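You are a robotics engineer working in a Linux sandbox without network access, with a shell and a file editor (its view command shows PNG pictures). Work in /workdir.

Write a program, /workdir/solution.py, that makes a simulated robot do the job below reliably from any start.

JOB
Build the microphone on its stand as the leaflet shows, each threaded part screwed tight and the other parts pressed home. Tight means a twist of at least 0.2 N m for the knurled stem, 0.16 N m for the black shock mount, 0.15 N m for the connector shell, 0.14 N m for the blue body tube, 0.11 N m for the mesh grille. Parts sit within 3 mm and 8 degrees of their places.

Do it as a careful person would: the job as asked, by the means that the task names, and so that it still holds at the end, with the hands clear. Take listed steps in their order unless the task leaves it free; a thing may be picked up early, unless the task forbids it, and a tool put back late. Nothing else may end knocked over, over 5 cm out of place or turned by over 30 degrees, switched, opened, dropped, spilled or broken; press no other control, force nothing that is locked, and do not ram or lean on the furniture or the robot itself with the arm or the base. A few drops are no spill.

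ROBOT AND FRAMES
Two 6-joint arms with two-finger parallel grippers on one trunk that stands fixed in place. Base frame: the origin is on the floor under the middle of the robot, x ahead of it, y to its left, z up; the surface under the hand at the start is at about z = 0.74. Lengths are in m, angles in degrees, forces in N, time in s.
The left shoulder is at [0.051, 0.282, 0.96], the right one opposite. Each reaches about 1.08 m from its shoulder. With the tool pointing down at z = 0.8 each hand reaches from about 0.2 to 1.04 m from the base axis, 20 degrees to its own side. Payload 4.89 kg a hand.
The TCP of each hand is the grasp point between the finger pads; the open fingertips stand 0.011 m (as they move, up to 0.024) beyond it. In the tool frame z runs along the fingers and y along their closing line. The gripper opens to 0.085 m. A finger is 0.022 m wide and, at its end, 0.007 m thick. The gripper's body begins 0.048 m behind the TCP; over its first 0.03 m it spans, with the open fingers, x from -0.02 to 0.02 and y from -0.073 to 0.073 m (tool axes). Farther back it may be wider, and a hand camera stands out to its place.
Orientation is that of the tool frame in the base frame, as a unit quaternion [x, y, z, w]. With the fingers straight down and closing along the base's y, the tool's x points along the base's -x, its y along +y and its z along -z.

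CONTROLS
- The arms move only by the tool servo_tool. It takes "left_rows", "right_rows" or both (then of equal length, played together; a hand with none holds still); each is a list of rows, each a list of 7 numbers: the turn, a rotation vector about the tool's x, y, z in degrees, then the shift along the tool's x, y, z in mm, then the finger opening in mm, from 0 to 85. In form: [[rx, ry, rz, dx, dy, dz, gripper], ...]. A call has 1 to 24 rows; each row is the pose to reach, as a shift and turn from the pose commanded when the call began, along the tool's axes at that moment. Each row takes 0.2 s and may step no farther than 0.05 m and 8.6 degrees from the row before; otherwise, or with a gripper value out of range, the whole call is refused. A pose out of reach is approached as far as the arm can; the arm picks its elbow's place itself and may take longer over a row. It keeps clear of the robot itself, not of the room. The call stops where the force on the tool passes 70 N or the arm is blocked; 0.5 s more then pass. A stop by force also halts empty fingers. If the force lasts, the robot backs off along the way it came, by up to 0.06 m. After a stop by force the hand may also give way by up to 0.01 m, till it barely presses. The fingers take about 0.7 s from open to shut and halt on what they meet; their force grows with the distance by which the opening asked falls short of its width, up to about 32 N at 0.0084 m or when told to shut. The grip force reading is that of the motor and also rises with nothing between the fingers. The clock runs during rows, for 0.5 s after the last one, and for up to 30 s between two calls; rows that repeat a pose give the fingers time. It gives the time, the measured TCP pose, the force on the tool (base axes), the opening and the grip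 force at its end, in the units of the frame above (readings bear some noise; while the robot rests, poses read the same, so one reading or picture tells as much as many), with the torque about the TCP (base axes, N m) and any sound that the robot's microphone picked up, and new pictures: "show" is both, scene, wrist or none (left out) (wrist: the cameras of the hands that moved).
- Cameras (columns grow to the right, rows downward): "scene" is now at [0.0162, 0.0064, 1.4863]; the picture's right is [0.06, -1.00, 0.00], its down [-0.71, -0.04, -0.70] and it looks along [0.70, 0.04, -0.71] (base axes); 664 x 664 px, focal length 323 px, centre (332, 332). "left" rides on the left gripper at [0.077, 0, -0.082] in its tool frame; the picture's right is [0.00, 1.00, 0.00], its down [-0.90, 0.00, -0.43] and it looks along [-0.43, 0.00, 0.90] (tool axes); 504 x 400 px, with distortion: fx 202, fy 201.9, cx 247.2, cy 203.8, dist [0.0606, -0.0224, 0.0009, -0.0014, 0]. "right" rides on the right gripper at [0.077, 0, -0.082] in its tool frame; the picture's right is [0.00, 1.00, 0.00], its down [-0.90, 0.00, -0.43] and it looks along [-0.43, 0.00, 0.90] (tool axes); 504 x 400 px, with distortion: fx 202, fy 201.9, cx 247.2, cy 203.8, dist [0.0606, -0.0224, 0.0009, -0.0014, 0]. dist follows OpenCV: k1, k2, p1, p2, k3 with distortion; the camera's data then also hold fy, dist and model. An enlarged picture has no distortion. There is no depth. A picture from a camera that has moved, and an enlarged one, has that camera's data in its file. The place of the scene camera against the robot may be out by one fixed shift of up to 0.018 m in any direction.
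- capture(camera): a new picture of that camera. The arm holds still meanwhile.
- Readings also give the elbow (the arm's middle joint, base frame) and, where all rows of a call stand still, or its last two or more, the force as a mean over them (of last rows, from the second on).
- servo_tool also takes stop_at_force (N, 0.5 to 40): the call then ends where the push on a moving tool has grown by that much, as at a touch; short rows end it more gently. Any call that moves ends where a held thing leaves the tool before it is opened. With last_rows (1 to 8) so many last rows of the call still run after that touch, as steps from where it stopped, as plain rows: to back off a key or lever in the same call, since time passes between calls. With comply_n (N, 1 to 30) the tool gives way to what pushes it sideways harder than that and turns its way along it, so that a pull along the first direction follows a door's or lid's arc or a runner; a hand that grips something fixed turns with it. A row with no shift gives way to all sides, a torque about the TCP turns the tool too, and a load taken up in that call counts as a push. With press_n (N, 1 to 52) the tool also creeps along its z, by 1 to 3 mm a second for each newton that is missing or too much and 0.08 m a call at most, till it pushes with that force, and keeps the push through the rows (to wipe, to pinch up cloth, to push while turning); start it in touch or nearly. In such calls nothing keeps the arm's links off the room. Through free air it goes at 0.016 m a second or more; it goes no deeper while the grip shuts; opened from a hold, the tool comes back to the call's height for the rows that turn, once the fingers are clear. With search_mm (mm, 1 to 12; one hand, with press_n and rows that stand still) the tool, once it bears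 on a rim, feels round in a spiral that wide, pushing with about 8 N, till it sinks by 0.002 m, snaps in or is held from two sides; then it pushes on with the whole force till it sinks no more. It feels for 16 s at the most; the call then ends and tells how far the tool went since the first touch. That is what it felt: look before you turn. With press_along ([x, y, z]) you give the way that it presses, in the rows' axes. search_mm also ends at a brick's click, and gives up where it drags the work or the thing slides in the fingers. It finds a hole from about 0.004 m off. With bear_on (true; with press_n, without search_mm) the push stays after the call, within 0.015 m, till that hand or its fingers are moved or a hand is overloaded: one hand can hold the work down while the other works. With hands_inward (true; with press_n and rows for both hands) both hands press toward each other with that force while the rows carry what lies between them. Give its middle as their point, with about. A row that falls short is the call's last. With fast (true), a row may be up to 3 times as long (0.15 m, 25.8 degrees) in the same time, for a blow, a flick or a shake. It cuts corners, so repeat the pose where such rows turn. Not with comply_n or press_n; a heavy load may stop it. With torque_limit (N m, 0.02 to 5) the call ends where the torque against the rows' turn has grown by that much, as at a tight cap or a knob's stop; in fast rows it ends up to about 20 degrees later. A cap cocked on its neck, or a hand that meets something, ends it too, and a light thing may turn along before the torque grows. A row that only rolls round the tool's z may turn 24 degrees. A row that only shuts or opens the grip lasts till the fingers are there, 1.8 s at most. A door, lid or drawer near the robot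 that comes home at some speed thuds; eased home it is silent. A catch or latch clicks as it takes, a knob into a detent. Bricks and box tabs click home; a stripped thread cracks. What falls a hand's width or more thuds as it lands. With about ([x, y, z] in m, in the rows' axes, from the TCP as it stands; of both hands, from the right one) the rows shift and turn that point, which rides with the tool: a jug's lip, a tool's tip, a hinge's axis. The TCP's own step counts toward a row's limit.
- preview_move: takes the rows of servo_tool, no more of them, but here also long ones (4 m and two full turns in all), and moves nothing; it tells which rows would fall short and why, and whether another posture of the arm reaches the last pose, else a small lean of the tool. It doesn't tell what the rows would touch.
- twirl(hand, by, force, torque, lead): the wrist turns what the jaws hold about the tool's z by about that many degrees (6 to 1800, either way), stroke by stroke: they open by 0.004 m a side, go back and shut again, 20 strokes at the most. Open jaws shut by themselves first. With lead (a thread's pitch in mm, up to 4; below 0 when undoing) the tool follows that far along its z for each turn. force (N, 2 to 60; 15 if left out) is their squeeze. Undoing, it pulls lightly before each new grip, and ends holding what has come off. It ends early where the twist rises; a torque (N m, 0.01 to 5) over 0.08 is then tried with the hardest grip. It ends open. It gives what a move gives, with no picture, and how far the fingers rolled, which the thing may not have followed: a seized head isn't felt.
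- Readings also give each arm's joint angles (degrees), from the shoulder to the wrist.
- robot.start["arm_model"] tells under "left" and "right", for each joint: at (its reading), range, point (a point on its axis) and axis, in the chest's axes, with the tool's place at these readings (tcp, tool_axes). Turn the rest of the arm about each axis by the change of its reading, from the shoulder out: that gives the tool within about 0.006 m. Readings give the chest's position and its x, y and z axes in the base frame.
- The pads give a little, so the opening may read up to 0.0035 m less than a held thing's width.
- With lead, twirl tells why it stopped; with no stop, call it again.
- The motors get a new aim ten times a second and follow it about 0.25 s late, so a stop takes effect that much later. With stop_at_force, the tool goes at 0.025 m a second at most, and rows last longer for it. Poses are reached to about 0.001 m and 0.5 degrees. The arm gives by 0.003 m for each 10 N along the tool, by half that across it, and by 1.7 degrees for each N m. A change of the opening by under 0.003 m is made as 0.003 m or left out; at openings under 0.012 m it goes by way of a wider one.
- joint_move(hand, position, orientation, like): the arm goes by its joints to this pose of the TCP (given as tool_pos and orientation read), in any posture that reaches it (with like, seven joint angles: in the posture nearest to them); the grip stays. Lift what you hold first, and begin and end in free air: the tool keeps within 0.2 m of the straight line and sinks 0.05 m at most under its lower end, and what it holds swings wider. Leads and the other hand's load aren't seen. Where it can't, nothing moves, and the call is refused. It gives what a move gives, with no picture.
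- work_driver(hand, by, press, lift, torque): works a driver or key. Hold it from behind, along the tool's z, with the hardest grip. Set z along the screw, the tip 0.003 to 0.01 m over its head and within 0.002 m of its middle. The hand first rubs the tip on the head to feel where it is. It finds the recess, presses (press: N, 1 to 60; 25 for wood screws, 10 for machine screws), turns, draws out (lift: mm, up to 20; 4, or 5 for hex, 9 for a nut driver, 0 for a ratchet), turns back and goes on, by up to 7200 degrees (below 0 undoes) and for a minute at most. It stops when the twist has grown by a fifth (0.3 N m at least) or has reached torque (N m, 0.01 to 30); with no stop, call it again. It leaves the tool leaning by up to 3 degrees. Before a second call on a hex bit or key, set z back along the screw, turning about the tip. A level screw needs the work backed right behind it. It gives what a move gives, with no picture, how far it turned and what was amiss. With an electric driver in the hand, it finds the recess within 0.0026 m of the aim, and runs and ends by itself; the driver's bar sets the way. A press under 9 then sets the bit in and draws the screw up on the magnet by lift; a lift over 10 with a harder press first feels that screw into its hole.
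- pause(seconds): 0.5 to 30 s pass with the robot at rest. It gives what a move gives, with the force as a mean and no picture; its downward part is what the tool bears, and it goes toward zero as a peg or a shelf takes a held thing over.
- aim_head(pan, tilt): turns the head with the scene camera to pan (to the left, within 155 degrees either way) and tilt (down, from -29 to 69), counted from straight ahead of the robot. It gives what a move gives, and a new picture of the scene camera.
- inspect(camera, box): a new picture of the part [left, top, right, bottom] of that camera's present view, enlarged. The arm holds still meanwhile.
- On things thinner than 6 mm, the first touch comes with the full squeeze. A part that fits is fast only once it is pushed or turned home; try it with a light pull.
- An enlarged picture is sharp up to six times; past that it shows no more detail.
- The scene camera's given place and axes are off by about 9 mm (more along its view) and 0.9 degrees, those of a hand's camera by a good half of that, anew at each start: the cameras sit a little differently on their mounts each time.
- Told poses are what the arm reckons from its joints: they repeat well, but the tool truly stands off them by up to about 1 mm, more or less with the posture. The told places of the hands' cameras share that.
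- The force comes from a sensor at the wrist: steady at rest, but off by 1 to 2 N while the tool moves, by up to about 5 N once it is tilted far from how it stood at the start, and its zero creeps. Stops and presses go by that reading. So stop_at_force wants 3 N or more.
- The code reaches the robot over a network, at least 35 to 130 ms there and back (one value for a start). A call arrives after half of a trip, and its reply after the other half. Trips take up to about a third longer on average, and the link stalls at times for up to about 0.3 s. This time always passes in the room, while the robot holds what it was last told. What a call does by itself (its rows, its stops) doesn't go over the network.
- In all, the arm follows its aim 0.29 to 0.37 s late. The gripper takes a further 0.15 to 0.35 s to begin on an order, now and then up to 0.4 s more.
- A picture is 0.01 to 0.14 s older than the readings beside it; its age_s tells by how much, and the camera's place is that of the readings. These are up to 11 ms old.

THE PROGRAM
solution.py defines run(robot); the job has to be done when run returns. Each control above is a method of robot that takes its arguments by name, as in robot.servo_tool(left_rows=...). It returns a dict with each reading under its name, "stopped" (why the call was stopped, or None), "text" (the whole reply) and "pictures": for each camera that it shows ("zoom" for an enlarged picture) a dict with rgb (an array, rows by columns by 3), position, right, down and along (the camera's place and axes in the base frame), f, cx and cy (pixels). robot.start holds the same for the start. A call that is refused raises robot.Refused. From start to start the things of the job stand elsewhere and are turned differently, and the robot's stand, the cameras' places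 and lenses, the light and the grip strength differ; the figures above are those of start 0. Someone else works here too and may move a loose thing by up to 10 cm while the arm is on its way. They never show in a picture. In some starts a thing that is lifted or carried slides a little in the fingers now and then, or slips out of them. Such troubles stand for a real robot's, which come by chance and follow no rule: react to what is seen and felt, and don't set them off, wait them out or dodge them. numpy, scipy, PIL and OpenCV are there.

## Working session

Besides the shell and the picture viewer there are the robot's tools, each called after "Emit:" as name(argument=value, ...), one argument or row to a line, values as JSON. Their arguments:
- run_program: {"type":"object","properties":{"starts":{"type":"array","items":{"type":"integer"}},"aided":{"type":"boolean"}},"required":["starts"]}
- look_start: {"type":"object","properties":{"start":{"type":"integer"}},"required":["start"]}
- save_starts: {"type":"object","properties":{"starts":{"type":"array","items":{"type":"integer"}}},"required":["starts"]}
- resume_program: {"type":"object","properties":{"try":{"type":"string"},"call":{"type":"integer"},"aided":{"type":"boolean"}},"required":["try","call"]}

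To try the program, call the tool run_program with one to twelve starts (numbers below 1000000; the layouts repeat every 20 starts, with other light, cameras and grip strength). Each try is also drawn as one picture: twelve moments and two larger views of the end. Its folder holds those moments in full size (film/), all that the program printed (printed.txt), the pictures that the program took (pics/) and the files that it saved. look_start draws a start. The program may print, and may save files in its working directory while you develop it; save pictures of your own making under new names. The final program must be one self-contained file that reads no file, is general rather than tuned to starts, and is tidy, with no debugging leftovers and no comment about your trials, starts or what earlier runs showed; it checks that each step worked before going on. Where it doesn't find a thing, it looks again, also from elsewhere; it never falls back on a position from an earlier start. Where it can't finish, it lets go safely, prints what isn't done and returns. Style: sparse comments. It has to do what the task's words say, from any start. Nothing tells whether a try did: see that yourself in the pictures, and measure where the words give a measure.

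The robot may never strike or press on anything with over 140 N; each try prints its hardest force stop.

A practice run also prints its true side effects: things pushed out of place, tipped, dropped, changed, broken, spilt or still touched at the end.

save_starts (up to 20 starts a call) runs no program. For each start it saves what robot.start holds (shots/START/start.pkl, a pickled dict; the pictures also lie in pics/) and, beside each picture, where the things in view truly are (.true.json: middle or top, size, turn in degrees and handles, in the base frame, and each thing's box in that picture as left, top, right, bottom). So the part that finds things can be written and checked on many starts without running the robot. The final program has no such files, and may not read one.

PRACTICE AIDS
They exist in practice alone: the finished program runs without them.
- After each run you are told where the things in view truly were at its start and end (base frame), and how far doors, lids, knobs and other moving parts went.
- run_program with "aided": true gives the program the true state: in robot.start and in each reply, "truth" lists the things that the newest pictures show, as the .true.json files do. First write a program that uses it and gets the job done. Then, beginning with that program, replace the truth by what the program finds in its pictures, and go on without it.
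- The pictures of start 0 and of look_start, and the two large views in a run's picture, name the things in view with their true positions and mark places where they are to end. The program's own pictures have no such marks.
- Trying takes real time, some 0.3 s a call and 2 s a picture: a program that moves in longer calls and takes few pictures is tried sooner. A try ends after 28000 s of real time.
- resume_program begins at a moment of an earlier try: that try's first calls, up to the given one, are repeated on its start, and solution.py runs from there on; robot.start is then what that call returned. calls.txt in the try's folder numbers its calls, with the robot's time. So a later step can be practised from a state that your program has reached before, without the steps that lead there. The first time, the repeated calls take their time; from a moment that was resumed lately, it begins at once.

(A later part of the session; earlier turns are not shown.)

```bash
cd /workdir; cat src/g_world.py src/h_plan.py
```

```text
# ---------------------------------------------------------------- the bench and what lies on it

TRUNK = [Solid(pose([-0.05, 0, 0.4]), [0.26, 0.6, 0.4]), Solid(pose([-0.08, 0, 1.2]), [0.12, 0.4])]
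SURROUNDINGS = [Solid(pose([0, 0.57, 0.5]), [2, 0.1, 1]), Solid(pose([1.17, 0, 0.5]), [0.1, 2, 1]),
                Solid(pose([-1.03, 0.1, 0]), [0.4, 0.4, 0.12])]
FLAT = [3, 3, FIXED, FIXED, FIXED, 5]
STEP = 4 * MM
LIKELY, SURE, PLAIN = 0.3, 0.7, 1.1


class World:
    """Keeps the pose of every thing, and finds it out with the cameras."""

    def __init__(self, robot):
        self.robot, self.scene = robot, Eye()
        self.things = {name: Thing(name) for name in STANCES}
        self.bench, self.stack = Thing("bench"), self.things["foot"]
        left, right = self.hands = [Hand(robot, name, self) for name in ("left", "right")]
        left.other, right.other = right, left

    def known(self, ignore=()):
        return [thing for thing in self.things.values() if thing.T is not None and thing not in ignore]

    def missing(self):
        return [thing for thing in self.things.values()
                if thing.T is None and all(hand.held is not thing for hand in self.hands)]

    def placed(self, *ignore):
        return self.bench.placed()[1:] + [piece for thing in self.known(ignore) for piece in thing.placed()]

    def solids(self, ignore=()):
        return (TRUNK + [solid.at(self.bench.T) for solid in SURROUNDINGS + self.bench.solids[1:]]
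                + [solid.at(thing.T) for thing in self.known(ignore) for solid in thing.solids])

    def distance(self, points, ignore=()):
        return np.min([solid.distance(points) for solid in self.solids(ignore)], axis=0)

    def height(self, points, radii=0.0):
        """How far balls stay above the board or the table."""
        local = np.abs((points - pos(self.bench.T)) @ rot(self.bench.T))
        beyond = np.maximum(local[..., 0] - BOARD_HALF[0], local[..., 1] - BOARD_HALF[1])
        return points[..., 2] - radii - np.where(beyond < radii + 4 * MM, BOARD, TABLE)

    def below(self, points):
        return points - np.multiply.outer(self.height(points), EZ)

    def runway(self, thing):
        """How far a part could roll before it leaves the board."""
        if not thing.round or abs(thing.tilt - 90) > 20 or self.on_stack(thing):
            return np.inf
        middle = apply(inv(self.bench.T), thing.centre()[None])[0, :2]
        way = unit(np.cross(axis_of(thing.T), EZ) @ rot(self.bench.T))[:2]
        return np.min((BOARD_HALF - np.abs(middle)) / np.maximum(np.abs(way), 0.5))

    def hands_for(self, point):
        return self.hands if point[1] > 0 else self.hands[::-1]

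    def begin(self):
        for hand in self.hands:
            hand.follow([shifted(hand.aim, EZ * 0.06), hand.home])
        self.find_bench()
        tiles = self.tiles()
        self.find_in_holder(tiles)
        self.stack.T = self.find(tiles, self.stack, STANCES["foot"], self.places())[1]
        if self.stack.T is None:
            raise Trouble("the foot is not on the bench")
        wide = [self.calibrate(hand) for hand in self.hands]
        for span in (0.04, 0.02, 0.008, 0.004):
            fit(wide, self.bench, [20, 20, FIXED, FIXED, FIXED, 1.5], span, self.placed()[len(self.bench.pieces) - 1:])
        both = Thing("bench")
        both.T = self.bench.T
        both.add("foot", inv(self.bench.T) @ self.stack.T)
        for span, play in ((0.05, 12), (0.025, 8), (0.008, 5), (0.003, 3)):
            fit(tiles, both, [FIXED] * 6, span, eye_play=[play] * 3 + [play / 10] * 3)
        self.things["pop screen"].T = None
        self.find_rest(tiles)

    def find_bench(self):
        starts = pose([0, 0, BOARD], turn(EZ, np.arange(-114, -65, 2.0)))
        for pan in (None, 0, 20, -20):
            reply = self.robot.capture(camera="scene") if pan is None else self.robot.aim_head(pan=pan, tilt=50)
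            view = View(reply["pictures"]["scene"], self.scene)
            if search([view], self.bench, starts, grid(0.35, 0.35, 0.008) + [0.7, 0, 0], 0.008, grain=40) > 0.25:
                for span in (0.015, 0.006):
                    fit([view], self.bench, [15, 15, FIXED, FIXED, FIXED, 2], span, eye_play=[0.1, 0.1, 8, 1, 1, 1])
                return self.learn_mat(view)
        raise Trouble("the work board is not in sight")

    def learn_mat(self, view):
        points = apply(self.bench.T, grid(*(BOARD_HALF - 0.04), 0.01))
        u, v = view.project(points[view.sees(points, self.placed())]).astype(int).T
        view.eye.mat = np.median(view.rgb[v, u], axis=0)

    def calibrate(self, hand):
        """Learns from views of the foot how a hand's camera truly sits; returns a wide view of the bench."""
        foot, others = self.stack, self.placed(self.stack)
        views = self.look(hand, foot.centre(), 0.135, 4, 0.11, foot) + self.look(hand, foot.centre(), 0.12, 2, 0.22, foot)
        hand.eye.fix, start, places = np.eye(4), foot.T, []
        for view in views[:4]:
            search([view], foot, start[None], grid(0.06, 0.06, STEP), STEP, others, grain=20)
            places.append(pos(foot.T))
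        foot.T = pose(np.mean(places, axis=0), rot(start))
        for span in (0.016, 0.008, 0.003, 0.002, 0.001):
            if span == 0.002:
                self.find_socket(views)
            match = fit(views, foot, [8, 8, FIXED, FIXED, FIXED, 2], span, others, eye_play=[4, 4, 5, 0.6, 0.6, 0.6])
        if np.median(match) < 0.3:
            raise Trouble(f"the {hand.name} camera doesn't make out the foot")
        wide = hand.picture(foot.centre(), 1.0)
        self.learn_mat(wide)
        return wide

    def find_socket(self, views):
        poses = self.stack.T @ pose(R=turn(EZ, np.arange(0, 360, 2.0)))
        choose(views, self.stack, poses, PIECES["foot"][2:], self.placed(self.stack))

    def places(self):
        return self.below(apply(self.bench.T, grid(0.48, 0.285, STEP)))

    def tiles(self):
        """Enlarged views from the head that together cover the bench."""
        for hand in self.hands:
            hand.park()
        whole, tiles = View(self.robot.capture(camera="scene")["pictures"]["scene"], self.scene), []
        for x in (-0.32, 0, 0.32):
            for y in (-0.17, 0.11):
                uv = whole.project(apply(self.bench.T, Box("mat", (420, 350, 60), (x / MM, y / MM, 30)).hull()))
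                middle, half = (uv.min(axis=0) + uv.max(axis=0)) / 2, max(np.ptp(uv, axis=0).max() / 2, 55)
                box = np.clip(np.r_[middle - half, middle + half], 0, np.tile(whole.size, 2)).astype(int)
                tiles.append(View(self.robot.inspect(camera="scene", box=box.tolist())["pictures"]["zoom"], self.scene))
        return tiles

    def survey(self):
        """Finds anew every thing that isn't held; what the head can't see is taken to be where it was."""
        tiles = self.tiles()
        for thing in self.things.values():
            thing.seen_by = None
        for thing in [thing for thing in self.known() if not self.still_there(tiles, thing)]:
            thing.T, thing.hint = None, thing.centre()
        self.find_rest(tiles)

    def still_there(self, tiles, thing):
        view, others, T = facing_view(tiles, thing.centre()), self.placed(thing), thing.T
        if self.on_stack(thing) or view.sees(view.surface(thing, T)[0], others).mean() < 0.4:
            return True
        search([view], thing, T[None], grid(0.006, 0.006, 2 * MM), 2 * MM, others)
        there = self.rating([view], thing, fit([view], thing, FLAT, 2 * MM, others)) > LIKELY
        thing.T = T
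        return there

    def on_stack(self, thing):
        stack = self.stack
        return thing is not stack and stack.T is not None and stack.distance(pos(inv(stack.T) @ thing.T)) < 0.012 < (
            self.height(pos(thing.T)))

    def find_rest(self, tiles):
        """Finds what is missing; the hands look where the head is unsure, then where it can't see, then all over."""
        places = self.places()
        local = apply(inv(self.bench.T), places)
        likely = np.where((np.abs(local[:, 0]) < BOARD_HALF[0]) & (local[:, 1] < 0.08), 1.0, 0.05)
        unvisited = np.ones(len(places), bool)
        for count in range(30):
            if count < 10 and (count == 0 or all(thing.hint is None for thing in self.missing())):
                self.find_all(tiles, places[unvisited], SURE)
            if not self.missing():
                return
            if hinted := next((thing for thing in self.missing() if thing.hint is not None), None):
                point, hinted.hint = self.below(hinted.hint), None
            else:
                seen = np.any([self.shown(tile, places) for tile in tiles], axis=0)
                weights = likely * unvisited * np.where(seen, 0.03, 1) * (self.distance(places + EZ * 0.01) > 0.01)
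                weights = weights.reshape(-1, len(np.unique(local[:, 0].round(4))))
                point = places[ndimage.gaussian_filter(weights, 0.03 / STEP).argmax()]
            unvisited &= norm(places - point) > 0.03
            try:
                views = self.look(self.hands_for(point)[0], point + EZ * 0.015, 0.13, 1, 0.15)
            except Trouble:
                continue
            self.find_all(views, places, LIKELY)
            unvisited &= ~self.shown(views[0], places, 0.035)

    def shown(self, view, places, margin=0.015):
        others = self.placed()
        return np.all([view.sees(places + EZ * 0.015 + way * margin, others) for way in (EX, -EX, EY, -EY)], axis=0)

    def find_all(self, views, places, least):
        """Plain finds count at once, weaker ones where nothing else lies, and the weakest are kept as hints."""
        if self.things["pop screen"] in self.missing():
            self.find_in_holder(views)
        for kinds in (slice(0, 1), slice(1, None)):
            finds = [(*self.find(views, thing, STANCES[thing.name][kinds], places), thing)
                     for thing in self.missing() if STANCES[thing.name][kinds]]
            for rating, T, thing in sorted(finds, key=lambda find: -find[0]):
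                if thing.T is None and T is not None and self.has_room(thing, thing.centre(T)):
                    thing.T, thing.hint = (T, None) if rating >= least else (None, thing.centre(T))

    def has_room(self, thing, centres):
        return self.distance(centres) > 0.35 * np.ptp(thing.hull, axis=0).min()

    def find_in_holder(self, views):
        pop = self.things["pop screen"]
        pop.T = self.bench.T @ pose([*HOLDER * MM, 2 * MM])
        view, others = facing_view(views, pop.centre()), self.placed(pop)
        search([view], pop, pop.T[None], grid(0.016, 0.016, 2 * MM), 2 * MM, others)
        if self.rating([view], pop, fit([view], pop, FLAT, 4 * MM, others)) < LIKELY:
            pop.T = None

    def find(self, views, thing, tilts, places):
        """Searches the places for a thing, each in the view that shows it best; returns the best rating and pose."""
        others, starts = self.placed(), thing.stances(tilts, 12)
        lift = thing.centre(starts).mean(axis=0)
        places = places[self.has_room(thing, places + lift)]
        owners = np.abs([view.project(places + lift) / view.size - 0.5 for view in views]).max(axis=-1).argmin(axis=0)
        scores = np.full(len(places), -2.0)
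        for k, view in enumerate(views):
            own = np.flatnonzero(owners == k)
            own = own[np.isinf(first_hit(view.blockers + others, pos(view.T), places[own] + lift - pos(view.T))[0])]
            scores[own] = rate(view, thing, starts, places[own], STEP, loose=True).max(axis=0)
        best, found = LIKELY, None
        for _ in range(8):
            j = scores.argmax()
            if scores[j] < -0.6 or best > PLAIN:
                break
            scores[norm(places - places[j]) < 0.012] = -2
            rating = self.locate([views[owners[j]]], thing, tilts, places[j], 0.006)
            rating -= 0.15 * sum(norm(thing.centre() - place) < 0.015 for place in thing.refuted)
            if rating > best:
                best, found = rating, thing.T
        thing.T, thing.hint = (found, None) if best > PLAIN else (None, thing.hint)
        return best, found

    def locate(self, views, thing, tilts, place, half):
        """Fits a resting thing near a place; returns how well it fits."""
        others = self.placed(thing)
        search(views, thing, thing.stances(tilts, 6), place + grid(half, half, 2 * MM), 2 * MM, others)
        fit(views, thing, FLAT, 3 * MM, others)
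        if thing.name in ENDS and abs(thing.tilt - 90) < 20:
            middle, marks = ENDS[thing.name]
            choose(views, thing, [thing.T, thing.T @ pose([0, 0, 2 * middle * MM], turn(EY, 180))], marks, others)
        return self.rating(views, thing, fit(views, thing, FLAT, 1.5 * MM, others))

    def rating(self, views, thing, match):
        """Under 0.3 by chance, and about 1 or more where a loose thing is plainly at its pose."""
        others, centre = self.placed(thing), thing.centre()
        evidence = [view.evidence(thing, thing.T, max(2, round(MM / view.pixel(centre))), STILL,
                                  view.blockers + others, 16, loose=True) for view in views]
        return np.mean(evidence) + np.mean(match) + FAINT.get(thing.name, 0)

    def look(self, hand, point, radius, count=2, distance=0.07, thing=None):
        """Views of a point from different sides, with the tool as upright and near as may be."""
        leans = [(0, EX)] + [(lean, turn(EZ, bearing)[0]) for lean in (20, 40) for bearing in range(0, 360, 45)]
        R = np.concatenate([turn(axis, lean) @ turn(EZ, np.arange(0, 360, 30.0)) @ DOWN for lean, axis in leans])
        aims = [(x, 0, distance + more) for x in (0, 0.06) for more in (0, 0.035, 0.08, 0.14)]
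        poses = np.concatenate([pose(point - R @ aim, R) for aim in aims])
        costs = np.repeat([10 * x + 12 * (z - distance) for x, _, z in aims], len(R))
        costs = costs + angle_between(axis_of(poses), -EZ) / 15
        eyes, others = pos(poses @ CAMERA), self.placed(thing)
        for offset in 0.3 * min(radius, 0.05) * np.array([EX, -EX, EY, -EY]):
            costs += first_hit(others, point + offset, eyes - point - offset)[0] < 1
        if thing is not None:
            costs += 4 * (first_hit(thing.placed(), point, eyes - point)[0] < 1) * (thing.distance(
                apply(inv(thing.T), point[None]))[0] > 0)
        views, hand.opening = [], WIDEST
        for _ in range(count):
            total = costs + 0.3 * hand.effort(poses) + 3 * hand.distrust(poses)
            for view in views:
                total += 3 * np.exp(-(angle_between(eyes - point, pos(view.T) - point) / 32) ** 2)
            T = next((T for T in free_poses(hand, poses[np.argsort(total)], 0.012) if hand.route(T)), None)
            if T is None:
                raise Trouble(f"the {hand.name} hand has no place to look from")
            hand.travel(T)
            views.append(hand.picture(point, radius))
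        return views

    def sight(self, hand, thing):
        """Measures a loose part from close by."""
        before, centre, tilt = thing.T, thing.centre(), thing.tilt
        views = self.look(hand, centre, thing.reach + 0.02, 2, 0.05 + centre[2] - BOARD, thing)
        stances = STANCES[thing.name]
        for tilts in ([stance for stance in stances if abs(stance - tilt) < 25] or stances, stances):
            rating = self.locate(views, thing, tilts, self.below(centre), 0.018)
            resting = thing.T
            for span in (6 * MM, 3 * MM, 1.5 * MM):
                match = fit(views, thing, [3, 3, 3, 6, 6, 3], span, self.placed(thing))
            leaning = self.rating(views, thing, match)
            if leaning < rating + 0.1 or angle_between(axis_of(resting), axis_of(thing.T)) < 3:
                thing.T = resting
            if max(rating, leaning) > LIKELY:
                thing.seen_by = hand
                return
        thing.T = before
        thing.lose()

    def sight_foot(self, hand):
        """Measures where the foot stands and how it is turned."""
        foot = pos(self.stack.T) + EZ * 0.02
        views = self.look(hand, foot, 0.11, 2, 0.09 + 0.5 * self.stack.hull[:, 2].max())
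        self.sight_stack(hand, views, 0.014)
        self.find_socket(views)
        fit(views, self.stack, FLAT, 2 * MM, self.placed(self.stack))

    def sight_stack(self, hand, views, half=0.008):
        stack, others = self.stack, self.placed(self.stack)
        search(views, stack, stack.T[None], grid(half, half, 2 * MM), 2 * MM, others, grain=30)
        for span in (3 * MM, 1.5 * MM):
            match = fit(views, stack, [3, 3, FIXED, FIXED, FIXED, 1], span, others)
        if np.mean(match) < 0.25:
            stack.lose()
        stack.seen_by = hand


def facing_view(views, point):
    return min(views, key=lambda view: np.abs(view.project(point) / view.size - 0.5).max())


def free_poses(hand, poses, room):
    for i in range(0, len(poses), 100):
        yield from poses[i:i + 100][hand.clearance(poses[i:i + 100]) > room]
# ---------------------------------------------------------------- choosing grasps and places

# The ways to hold a part: the line along which the fingers close (None: any way across its axis),
# the width there, and the heights at which they may touch, in mm.
GRIPS = {
    "damper": [(None, 42, (4.6,))],
    "stem": [(None, 26, (14, 21)), (EZ, 38, (19,))],
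    "mount": [(None, 55, (26,))],
    "shell": [(None, 48, (20,))],
    "transformer": [(None, 34, (9,))],
    "circuit board": [(EX, 30, (24, 34, 44)), (EY, 2, (43,)), (EZ, 49, (24.5,))],
    "tube": [(None, 47.8, (25, 40, 55, 70))],
    "deck": [(None, 22, (14,)), (None, 44, (7,))],
    "capsule": [(EX, 32, (26,)), (EY, 9, (26,)), (EZ, 42, (21,))],
    "grille": [(None, 50.3, (22, 36, 50, 62)), (EZ, 71.5, (35.75,))],
    "pop screen": [(EY, 11.6, (238,))],
}

# Where on the pad the part may lie: to the side and behind the fingertip in mm, and the cost of that.
PADS = [(0, 14, 0), (0, 8, 0.3), (0, 4, 0.8), (6, 5, 1), (-6, 5, 1), (8.5, 2.5, 1.6), (-8.5, 2.5, 1.6)]
APPROACH = 0.045
STEEPEST = 72
GOOD = 5

Grasp = namedtuple("Grasp", "T width opening cost")
Move = namedtuple("Move", "cost hand thing grasp goal")


def grasps(thing):
    """Batches of tool poses in the thing's frame that leave it untouched but for the pads, with their costs."""
    for line, width, heights in GRIPS[thing.name]:
        lines = turn(EZ, np.arange(0, 360, 15.0))[:, 0] if line is None else [line, -line]
        R = np.concatenate([swing(EY, y) @ turn(EY, np.arange(0, 360, 10.0)) for y in lines])
        R = R[angle_between(R[:, :, 2] @ rot(thing.T).T, -EZ) < STEEPEST]
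        for height in heights:
            for x, depth, cost in PADS:
                T = pose(EZ * height * MM - R @ [x * MM, 0, fingertip(width * MM) - depth * MM], R)
                balls = np.vstack([finger_balls((width + 3) * MM), hand_balls(width * MM)])
                free = (thing.distance(apply(T, balls[:, :3])) - balls[:, 3]).min(axis=-1) > 0.5 * MM
                slant = np.abs(axis_of(thing.T @ T[free], 1)[:, 2])
                yield T[free], width * MM, cost + 4 * slant + abs(height * MM - thing.middle[2]) / 0.03 + (line is EZ)


def grasps_from_above(thing):
    joint = next(joint for joint in JOINTS if joint.name == thing.name)
    spins = np.arange(0, 360, 15.0 if joint.line is None else 180.0)
    T = pose(EZ * (joint.tips * MM + fingertip(joint.width * MM)), turn(EZ, spins) @ DOWN)
    return [(T, joint.width * MM, 0)]


def passable(hand, poses, width, spare, ignore, margin=12 * MM):
    """Which of the tool poses the hand can go to, grip at and rise from."""
    ok, opening = np.arange(len(poses)), min(width + spare, WIDEST)
    for move, gape in ((poses, opening), (poses, width), (poses @ pose([0, 0, -APPROACH]), opening),
                       (poses @ pose([0, 0, -APPROACH / 2]), opening), (shifted(poses, EZ * 0.03), width)):
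        if len(ok):
            ok = ok[hand.clearance(move[ok], gape, ignore, margin) > 0]
    return ok


def lean_cost(T):
    return (angle_between(axis_of(T), -EZ) / 45) ** 2


def feasible(hand, thing, batches, ignore=()):
    """The grasps that the hand can take the thing by, the best first."""
    found = []
    for T, width, costs in batches:
        tools, left = thing.T @ T, np.arange(len(T))
        costs = costs + lean_cost(tools) + 0.2 * hand.effort(tools) + 2 * hand.distrust(tools)
        for spare, margin, dearer in ((0.006, 2 * MM, 3), (0.006, 12 * MM, 1), (0.012, 12 * MM, 0)):
            ok = left[passable(hand, tools[left], width, spare, (thing, *ignore), margin)]
            found += [Grasp(T[i], width, min(width + spare, WIDEST), costs[i] + dearer) for i in ok]
            left = ok
    best = {grasp.T.tobytes(): grasp for grasp in found}
    return sorted(best.values(), key=lambda grasp: grasp.cost)


def free_spots(world, thing, count=10):
    """Places on the board with room for a hand all round, near the thing and the stand, and their costs."""
    spots = apply(world.bench.T, grid(*(BOARD_HALF - 0.035 - thing.reach / 2), 0.02))
    room = np.min([world.distance(spots + EZ * z, (thing,)) - radius
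                   for z, radius in ((0.01, 0.045 + thing.reach / 2), (0.1, 0.1), (0.2, 0.14))], axis=0)
    costs = 25 * np.maximum(-room, 0) + norm(spots - thing.centre()) + 0.5 * norm(spots - pos(world.stack.T))
    costs[world.distance(spots + EZ * 0.01, (thing,)) < thing.reach + 0.008] = np.inf
    chosen = []
    while len(chosen) < count and np.isfinite(costs.min()):
        chosen.append((spots[costs.argmin()], costs.min()))
        costs[norm(spots - chosen[-1][0]) < 0.07] = np.inf
    return chosen


def fit_to_rest(rest, options):
    """Those of the grasps with which a thing can be set down in a pose, the best first."""
    usable = [grasp._replace(cost=grasp.cost + lean_cost(rest @ grasp.T)) for grasp in options
              if angle_between(axis_of(rest @ grasp.T), -EZ) < STEEPEST
              and apply(rest @ grasp.T, finger_corners(grasp.width))[:, 2].min() > 0.7 * MM]
    balls = {width: hand_balls(width + 0.012) for width in {grasp.width for grasp in usable}}
    usable = [grasp for grasp in usable
              if np.all(apply(rest @ grasp.T, balls[grasp.width][:, :3])[:, 2] > balls[grasp.width][:, 3] + 3 * MM)]
    return sorted(usable, key=lambda grasp: grasp.cost)


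def goals_for(world, thing, tilt):
    """Poses to put a thing down in, and their costs, which are high where it couldn't be taken on from there."""
    rests, spots, now = thing.resting(tilt, np.arange(0, 360, 20)), free_spots(world, thing), thing.T
    goals = np.array([shifted(rest, spot) for spot, _ in spots for rest in rests]).reshape(-1, 4, 4)
    thing.T = rests[0]
    onward = [Grasp(T, width, width, cost) for batch, width, costs in (grasps if tilt else grasps_from_above)(thing)
              for T, cost in zip(batch, np.broadcast_to(costs, len(batch)))]
    thing.T = now
    if tilt:
        onward = fit_to_rest(thing.resting(0, [0])[0], fit_to_rest(rests[0], onward))
    prospects = np.full(len(goals), 9.0)
    for grasp in onward[:12] if tilt else onward[::len(onward) // 2]:
        for hand in world.hands:
            left = np.flatnonzero(prospects > grasp.cost - onward[0].cost)
            ok = passable(hand, goals[left] @ grasp.T, grasp.width, 0.02, (thing,), 0.02)
            prospects[left[ok]] = grasp.cost - onward[0].cost
    return goals, prospects + np.repeat([cost for _, cost in spots], len(rests))


def plan_move(hand, thing, options, goals, costs):
    """The best way to bring a thing to one of the goals with one of the grasps."""
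    best = None
    ranked = fit_to_rest(shifted(goals[0], -EZ * BOARD), options) if len(goals) else []
    for grasp in ranked[:10] + ranked[10:130:4]:
        left = np.flatnonzero(grasp.cost + costs < (best.cost - 0.3 if best else np.inf))
        ok = left[passable(hand, goals[left] @ grasp.T, grasp.width, 0.012, (thing,))]
        if len(ok):
            turns = np.abs(hand.chain.inverse(goals[ok] @ grasp.T)[0] - hand.chain.inverse(thing.T @ grasp.T)[0])
            i = ok[np.argmin(costs[ok] + turns.max(axis=-1) / 360 + hand.distrust(goals[ok] @ grasp.T))]
            best = Move(grasp.cost + costs[i], hand, thing, grasp, goals[i])
    return best


def best_move(world, thing):
    """The best way to stand a thing up at a free spot, or else to lay it where it can be stood up."""
    options = [(hand, feasible(hand, thing, grasps(thing))) for hand in world.hands_for(thing.centre())]
    lying, moves = [tilt for tilt in STANCES[thing.name] if abs(tilt - 90) < 10 and thing.tilt > 45], []
    for tilt in [0] + lying if any(found for _, found in options) else []:
        goals, costs = goals_for(world, thing, tilt)
        costs += (3.5 + 3 * thing.moves) * bool(tilt)
        moves += [plan_move(hand, thing, found, goals, costs + 0.3 * rank) for rank, (hand, found) in enumerate(options)]
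        if any(move and move.cost < GOOD for move in moves):
            break
    return min(filter(None, moves), key=lambda move: move.cost, default=None)


def clearing_move(world, point, spare):
    """A move that takes one of the parts nearest to a point away from it."""
    loose = [thing for thing in world.known((spare, world.stack)) if thing.name != "pop screen"]
    for thing in sorted(loose, key=lambda thing: norm(thing.centre() - point) - thing.reach + 0.05 * thing.moves)[:3]:
        if norm(thing.centre() - point) - thing.reach < 0.16 and (move := best_move(world, thing)):
            return move
    return None


def next_move(world, part):
    """The next move toward having the part stand free: of the part itself, or of another that is in the way."""
    move = best_move(world, part)
    if move is None or move.cost > 2 * GOOD:
        other = clearing_move(world, part.centre(), part)
        if other and move:
            T, other.thing.T = other.thing.T, None
            after, other.thing.T = best_move(world, part), T
            other = other if after and after.cost < move.cost - 2 else None
        move = other or move
    if move is None:
        raise Trouble(f"no hand can get at the {part.name}")
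    return move
```

```bash
cd /workdir; cat src/i_job.py
```

```text
# ---------------------------------------------------------------- the job

SQUEEZE = 0.011
LEAD = 1.0
STROKE = 120


class Job:
    def __init__(self, robot):
        self.world, self.todo = World(robot), list(JOINTS)

    def do(self):
        self.world.begin()
        while self.todo:
            self.insist(self.todo[0])
            self.todo.pop(0)

    def insist(self, joint):
        for attempt in range(9):
            try:
                if attempt:
                    self.let_go()
                    self.world.survey()
                self.secure()
                return self.build_in(joint)
            except Trouble as trouble:
                print(f"{joint.name}: {trouble}")
        raise Trouble(f"the {joint.name} would not go in")

    def secure(self):
        """Moves the parts that lie so near the board's edge that they could roll off."""
        world = self.world
        for thing in sorted(world.known(), key=world.runway):
            for _ in range(4):
                if not thing.moves and world.runway(thing) < 0.03 and (move := best_move(world, thing)):
                    self.carry_out(move)

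    def seat(self, joint, height=None):
        aside = -SOCKET if joint.name == "pop screen" else 0
        return self.world.stack.T @ pose(np.array([0, aside, joint.seat if height is None else height]) * MM)

    def over_seat(self, joint, T):
        """How far a pose of the part lies beside its seat, and above it."""
        offset = pos(T) - pos(self.seat(joint))
        return norm(offset[:2]), offset[2]

    def build_in(self, joint):
        world, part = self.world, self.world.things[joint.name]
        hand, grasp = self.prepare(joint, part)
        self.take(hand, part, grasp)
        beside, above = self.over_seat(joint, hand.pose @ hand.hold)
        snapped = False
        if beside > 3 * MM or above > entry(joint):
            self.lift(hand)
            snapped = self.mate(hand, joint)
        sure = self.screw(hand, joint) if joint.twist else self.push_home(hand, joint) or snapped
        self.release(hand, part, self.seat(joint, joint.rest))
        self.verify(hand, joint, part, (4 if sure else 2) * MM)
        world.stack.add(part.name, inv(world.stack.T) @ self.seat(joint))
        del world.things[part.name]

    def prepare(self, joint, part):
        """Gets the part to stand where it can be taken from above; returns the hand and the grasp."""
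        world, turned = self.world, not joint.keyed
        for _ in range(24):
            if world.stack.T is None:
                raise Trouble("the foot is nowhere to be seen")
            if part.T is None:
                part.T = self.seat(joint, joint.rest)
            hand, grasp = self.from_above(joint, part)
            if hand is None and part.seen_by is None:
                self.sight_part(world.hands_for(part.centre())[0], part)
            elif hand is None:
                self.carry_out(next_move(world, part))
            elif not turned:
                world.sight_foot(hand)
                turned, world.stack.seen_by = True, None
            elif world.stack.seen_by is not hand:
                point = pos(self.seat(joint, joint.rim))
                world.sight_stack(hand, world.look(hand, point, 0.05))
            elif part.seen_by is not hand:
                self.sight_part(hand, part)
            else:
                return hand, grasp
        raise Trouble(f"the {part.name} can't be got ready")

    def sight_part(self, hand, part):
        if self.world.on_stack(part) or (part.name == "pop screen" and part.tilt < 20):
            self.sight_upright(hand, part)
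        else:
            self.world.sight(hand, part)

    def sight_upright(self, hand, part):
        """Measures a part that sticks in something."""
        world, others = self.world, self.world.placed(part)
        top = part.hull[:, 2].max()
        radius = min(part.reach, 0.05)
        point = apply(part.T, EZ[None] * max(top - radius, top / 2))[0]
        views = world.look(hand, point, radius + 0.025, 2, 0.05 + min(radius, top / 2), part)
        shifts = np.concatenate([grid(0.008, 0.008, 2 * MM) + EZ * z * MM for z in range(-8, 13, 2)])
        search(views, part, part.T[None], shifts, 2 * MM, others, grain=int(part.reach / radius * 12))
        for span in (4 * MM, 2 * MM, MM):
            match = fit(views, part, [3, 3, 3, 3, 3, 3], span, others)
        if np.mean(match) < 0.25:
            part.lose()
        part.seen_by = hand

    def from_above(self, joint, part):
        """A hand and an upright grasp that serve both to take the part and to set it in."""
        if part.tilt < 20:
            ignore = (self.world.stack,) * bool(self.world.on_stack(part))
            for hand in self.world.hands_for(part.centre()):
                for grasp in feasible(hand, part, grasps_from_above(part), ignore):
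                    if self.seat_for(hand, joint, inv(grasp.T)) is not None:
                        return hand, grasp
        return None, None

    def seat_for(self, hand, joint, hold):
        """The part's seat, turned so that the hand has the most room there."""
        seats = self.seat(joint) @ pose(R=turn(EZ, np.arange(0, 360, 180.0 if joint.keyed else 15.0)))
        tools, ignore = seats @ inv(hold), (self.world.stack, self.world.things[joint.name])
        moves = [shifted(tools, EZ * rise) for rise in (0, 0.04, 0.09)]
        moves += [tools @ pose(R=turn(EZ, roll)) for roll in range(20, STROKE + 21, 30) if joint.twist]
        held, hand.held = hand.held, None
        room = np.min([hand.clearance(T, min(joint.width * MM + 0.02, WIDEST), ignore) for T in moves], axis=0)
        hand.held = held
        costs = hand.effort(tools) + hand.distrust(tools) - 200 * np.minimum(room, 0.012)
        return seats[np.where(room > 0, costs, np.inf).argmin()] if room.max() > 0 else None

    def take(self, hand, part, grasp):
        T = part.T @ grasp.T
        hand.travel(T @ pose([0, 0, -APPROACH]), grasp.opening)
        hand.settle(hand.aim)
        part.seen_by = None
        if hand.feel(T, 4 * MM) and gap(hand.pose, T)[0] > 2.5 * MM:
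            hand.fail(f"something is in the way of the fingers at the {part.name}")
        hand.rest()
        hold = squared(inv(hand.pose) @ part.T, inv(grasp.T), part)
        hand.grip(grasp.width - SQUEEZE)
        if not -6 * MM < hand.width - grasp.width < 2.5 * MM:
            hand.fail(f"the fingers did not get hold of the {part.name}")
        view, T = self.hold_view(hand, part, hold), hand.pose @ hold
        shifts = np.outer(np.arange(-14, 15) * MM, unit(np.cross(axis_of(hand.pose, 1), EZ)))
        scores = rate(view, part, T[None], shifts, MM, view.blockers + self.world.placed(part), 16)[0]
        if scores.max() > scores[norm(shifts) < 3.5 * MM].max() + 0.15:
            raise Trouble(f"the {part.name} has moved")
        hand.held, hand.hold, part.T = part, hold, None
        hand.imprint, hand.down = view.imprint(part, T), -EZ @ rot(hand.pose)

    def lift(self, hand):
        if hand.feel(shifted(hand.aim, EZ * 0.03), 3 * MM, 12):
            hand.fail(f"the {hand.held.name} doesn't come free")

    @staticmethod
    def hold_view(hand, part, hold):
        return hand.picture(part.centre(hand.pose @ hold), min(part.reach + 0.015, 0.06))

    def check_hold(self, hand):
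        """Takes note if the part has slid or turned in the fingers, and tells by what angle it turned."""
        if len(hand.imprint[0]) < 30:
            return 0
        view, down = self.hold_view(hand, hand.held, hand.hold), -EZ @ rot(hand.pose)
        ways = unit(np.linspace(hand.down, down, 1 + 2 * (angle_between(hand.down, down) > 15)) * [1, 0, 1])
        slides = (np.arange(-10, 41)[:, None, None] * 0.4 * MM * ways).reshape(-1, 3)
        angles, pads = np.arange(-24.0, 25), pose([0, 0, fingertip(hand.width) - 0.01])
        turned = pads @ pose(R=turn(EY, angles)) @ inv(pads) @ hand.hold
        scores = np.array([view.likeness(hand.imprint, hand.pose @ shifted(T, slides)) for T in turned])
        scores -= 0.03 * np.tanh(np.abs(angles) / 2)[:, None] + 0.002 * np.abs(angles)[:, None]
        scores -= 0.03 * np.tanh(norm(slides) / MM) + 0.003 * norm(slides) / MM
        i, j = np.unravel_index(scores.argmax(), scores.shape)
        hand.hold, hand.down = shifted(turned[i], slides[j]), down
        return abs(angles[i])

    def check_stack(self, hand):
        """Makes sure, with the part over it, that the stand hasn't been moved."""
        stack, T = self.world.stack, self.world.stack.T
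        view = hand.picture(pos(T) + EZ * 0.03, 0.11)
        others = self.world.placed(stack) + hand.held.placed(hand.pose @ hand.hold)
        before = fit([view], stack, [FIXED] * 6, MM, others)[0]
        search([view], stack, T[None], grid(0.03, 0.03, 2 * MM), 2 * MM, others, grain=30)
        match = fit([view], stack, [3, 3, FIXED, FIXED, FIXED, 1], 3 * MM, others)[0]
        moved, stack.T = gap(stack.T, T)[0], T
        if max(before, match) < 0.2 or (moved > 2.5 * MM and match > before + 0.08):
            raise Trouble("the stand has been moved")

    def carry_out(self, move):
        """Moves a thing as planned, or first has a close look at it, after which the plan may change."""
        hand, thing = move.hand, move.thing
        if thing.seen_by is not hand:
            return self.world.sight(hand, thing)
        thing.moves += abs(thing.tilt - angle_between(axis_of(move.goal), EZ)) < 45
        self.take(hand, thing, move.grasp)
        self.lift(hand)
        self.put_down(hand, move.goal)

    def put_down(self, hand, goal):
        hand.travel(shifted(goal @ inv(hand.hold), EZ * 0.025))
        self.check_hold(hand)
        T = goal @ inv(hand.hold)
        hand.line(shifted(T, EZ * 0.02))
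        if not hand.feel(shifted(T, EZ * 3 * MM), 3 * MM):
            hand.feel(shifted(T, -EZ * 4 * MM), 0.7 * MM, 4)
        self.release(hand, hand.held, goal)

    def release(self, hand, part, T):
        hand.held = None
        hand.grip(max(hand.opening, hand.width + 0.012 * (hand.opening < hand.width - MM)))
        hand.rest(0.8)
        part.T, part.seen_by = T, None
        hand.line(hand.aim @ pose([0, 0, -APPROACH]), 0.008)

    def mate(self, hand, joint):
        """Brings the held part over its seat and feels for the way in: touch, rise, shift a little, touch again.

        Tells whether the part has snapped home already."""
        seat = self.seat_for(hand, joint, hand.hold)
        if seat is None:
            raise Trouble("the hand has no room over the stand")
        rim, depth = shifted(seat, EZ * (joint.rim - joint.seat) * MM), (joint.rim - joint.seat) * MM - entry(joint)

        def over(offset):
            return shifted(rim @ inv(hand.hold), offset)

        def where():
            return pos(hand.pose @ hand.hold) - pos(rim)

        def check():
            if self.check_hold(hand) > 3:
                raise Trouble("the part has turned in the fingers")

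        top = apply(self.world.stack.T, self.world.stack.hull)[:, 2].max()
        hand.travel(over(EZ * (0.025 if joint.name == "pop screen" else top - pos(rim)[2] + 0.02)))
        self.check_stack(hand)
        check()
        if joint.name == "pop screen":
            self.see_blade(hand)
        if hand.feel(over(EZ * 0.014), 4 * MM):
            raise Trouble("the part met something above its place")
        hand.settle(over(EZ * 0.012))
        hand.rest()
        bias, field = where() * [1, 1, 0], grid(4 * MM, 4 * MM, 0.1 * MM)
        belief = 1 / (1 + (norm(field) / (0.8 * MM)) ** 2) ** 2
        hand.feel(over(EZ * 3 * MM - bias), 2 * MM)
        for count in range(30):
            if where()[2] > (4.5 if count == 0 else 1.2) * MM:
                check()
            if where()[2] > 4.5 * MM:
                raise Trouble("the part met something above its place")
            guess = field[ndimage.gaussian_filter(belief.reshape(81, 81), 3).argmax()]
            T = over(guess - bias + EZ * (1.5 * MM + max(where()[2], 0) * (count > 0)))
            hand.servo([shifted(hand.aim, EZ * max(0, pos(T)[2] - pos(hand.aim)[2])),
                        shifted(T, np.array([1.5, -1.5, 1]) * MM), T])
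            hand.touch(-EZ * (where()[2] + depth + 1.5 * MM), 0.3 * MM, 3.5)
            landed = where()
            if landed[2] > -depth and joint.nudge and hand.press(joint.nudge * (1 + count / 40)):
                return True
            if where()[2] < -depth:
                check()
            if where()[2] < -depth:
                return False
            bias += (landed - guess) * [1, 1, 0] / (count + 2)
            belief *= 1 - 0.9 / (1 + np.exp(np.minimum((norm((field - landed)[:, :2]) / MM - 0.4) / 0.05, 50)))
        hand.fail("the part found no way in")

    def see_blade(self, hand):
        """Measures the far end of the pop screen together with the socket under it."""
        pop, stack = hand.held, self.world.stack
        view = hand.picture(pos(hand.pose @ hand.hold), 0.05)
        pop.T = hand.pose @ hand.hold
        for span in (6 * MM, 3 * MM, 1.5 * MM):
            fit([view], pop, [FIXED, FIXED, FIXED, 1, 1, FIXED], span, self.world.placed(pop), about=hand.pose)
        known = stack.T
        for span in (3 * MM, 1.5 * MM):
            fit([view], stack, [1, 1, FIXED, FIXED, FIXED, FIXED], span, self.world.placed(stack))
        hand.hold = inv(hand.pose) @ shifted(pop.T, pos(known) - pos(stack.T))
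        pop.T, stack.T = None, known

    def above_seat(self, hand, joint):
        return self.over_seat(joint, hand.pose @ hand.hold)[1]

    def push_home(self, hand, joint):
        """Tells whether the part was heard to snap in."""
        hand.feel(shifted(hand.aim, -EZ * max(self.above_seat(hand, joint) + MM, MM)), MM)
        snapped = hand.heard("snap")
        for force in (joint.push, joint.push + 8):
            snapped |= hand.press(force, 10)
            if snapped or self.above_seat(hand, joint) < 0.5 * MM:
                break
        return snapped

    def screw(self, hand, joint):
        """Runs the thread down and tightens it; tells whether it took as many turns as it should."""
        hand.feel(shifted(hand.aim, -EZ * max(self.above_seat(hand, joint) - MM, MM)), 0.7 * MM, 4)
        slid = pos(hand.hold)[2] - joint.tips * MM - fingertip(joint.width * MM)
        part, start, hand.held, turned, firm = hand.held, rot(hand.pose), None, 0, 0
        part.T = self.seat(joint, joint.rest)
        for stroke in range(20):
            rolled, resisted = hand.twirl(STROKE, LEAD)
            self.roll_back(hand, start, max(slid, 0) * (stroke == 0))
            turned += rolled
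            firm = firm + 1 + self.tighten(hand, joint) if resisted else 0
            if firm >= 4:
                return turned > 800
        raise Trouble("the thread did not get tight")

    @staticmethod
    def roll_back(hand, R, sink=0.0):
        T = pose(pos(hand.aim) - EZ * sink, R)
        hand.servo(between(hand.aim, T, int(gap(hand.aim, T)[1] / 8) + 1))

    def tighten(self, hand, joint):
        """One slow stroke with the hardest grip; tells whether the twist asked for was reached."""
        start, opening = rot(hand.aim), hand.opening
        hand.grip(joint.width * MM - SQUEEZE)
        reached = hand.servo(hand.aim @ pose(R=turn(EZ, np.arange(1, 25.0))), torque_limit=joint.twist)
        hand.grip(opening)
        self.roll_back(hand, start)
        return reached

    def verify(self, hand, joint, part, tolerance):
        part.T = self.seat(joint)
        self.sight_upright(hand, part)
        beside, above = self.over_seat(joint, part.T)
        if beside > 3 * MM or not -4 * MM < above < tolerance or part.tilt > 5:
            raise Trouble(f"it sits {beside / MM:.1f} mm beside and {above / MM:.1f} mm above its place")
        self.world.stack.seen_by = None

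    def let_go(self):
        """Puts down what a hand holds and gets the fingers clear."""
        for hand in self.world.hands:
            if hand.held is not None:
                self.lift(hand)
                part = hand.held
                part.T = hand.pose @ hand.hold
                grasp = Grasp(inv(hand.hold), hand.width, hand.width + 0.012, 0)
                hand.held = None
                moves = [plan_move(hand, part, [grasp], *goals_for(self.world, part, tilt))
                         for tilt in (0, *STANCES[part.name])]
                hand.held, part.T = part, None
                goal = next((move.goal for move in moves if move), None)
                if goal is None:
                    raise Trouble(f"there is no place to put the {part.name} down")
                self.put_down(hand, goal)
            elif gap(hand.aim, hand.home)[0] > 0.01 and hand.clearance(hand.aim[None])[0] < 0.01:
                hand.grip(hand.width + 0.008)
                hand.feel(hand.aim @ pose([0, 0, -APPROACH]), 4 * MM, 10)


def entry(joint):
    """The height over its seat below which a part has surely entered."""
    gap_to_rest = joint.rim - (joint.seat if joint.nudge else joint.rest)
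    return (joint.rim - joint.seat - min(gap_to_rest / 2, 3)) * MM


def squared(hold, planned, part):
    """The part's pose in the hand once the pads have centred it."""
    if len(GRIPS[part.name]) and GRIPS[part.name][0][0] is None and abs(axis_of(planned)[1]) < 0.5:
        R = swing(axis_of(hold), axis_of(hold) * [1, 0, 1]) @ rot(hold)
    else:
        line = EY @ rot(planned)
        R = swing(rot(hold) @ line, EY) @ rot(hold)
    contact = apply(inv(planned), np.array([[0, 0, fingertip(0.03) - 0.008]]))[0]
    p = apply(hold, contact[None])[0] * [1, 0, 1]
    return pose(p - R @ contact, R)


def run(robot):
    job = Job(robot)
    try:
        job.do()
    except (Trouble, robot.Refused) as trouble:
        print(f"Stopped: {trouble}. Not built in: {', '.join(joint.name for joint in job.todo)}.")
    try:
        job.let_go()
        for hand in job.world.hands:
            hand.park()
    except (Trouble, robot.Refused) as trouble:
        print(f"The hands are not clear: {trouble}.")
```

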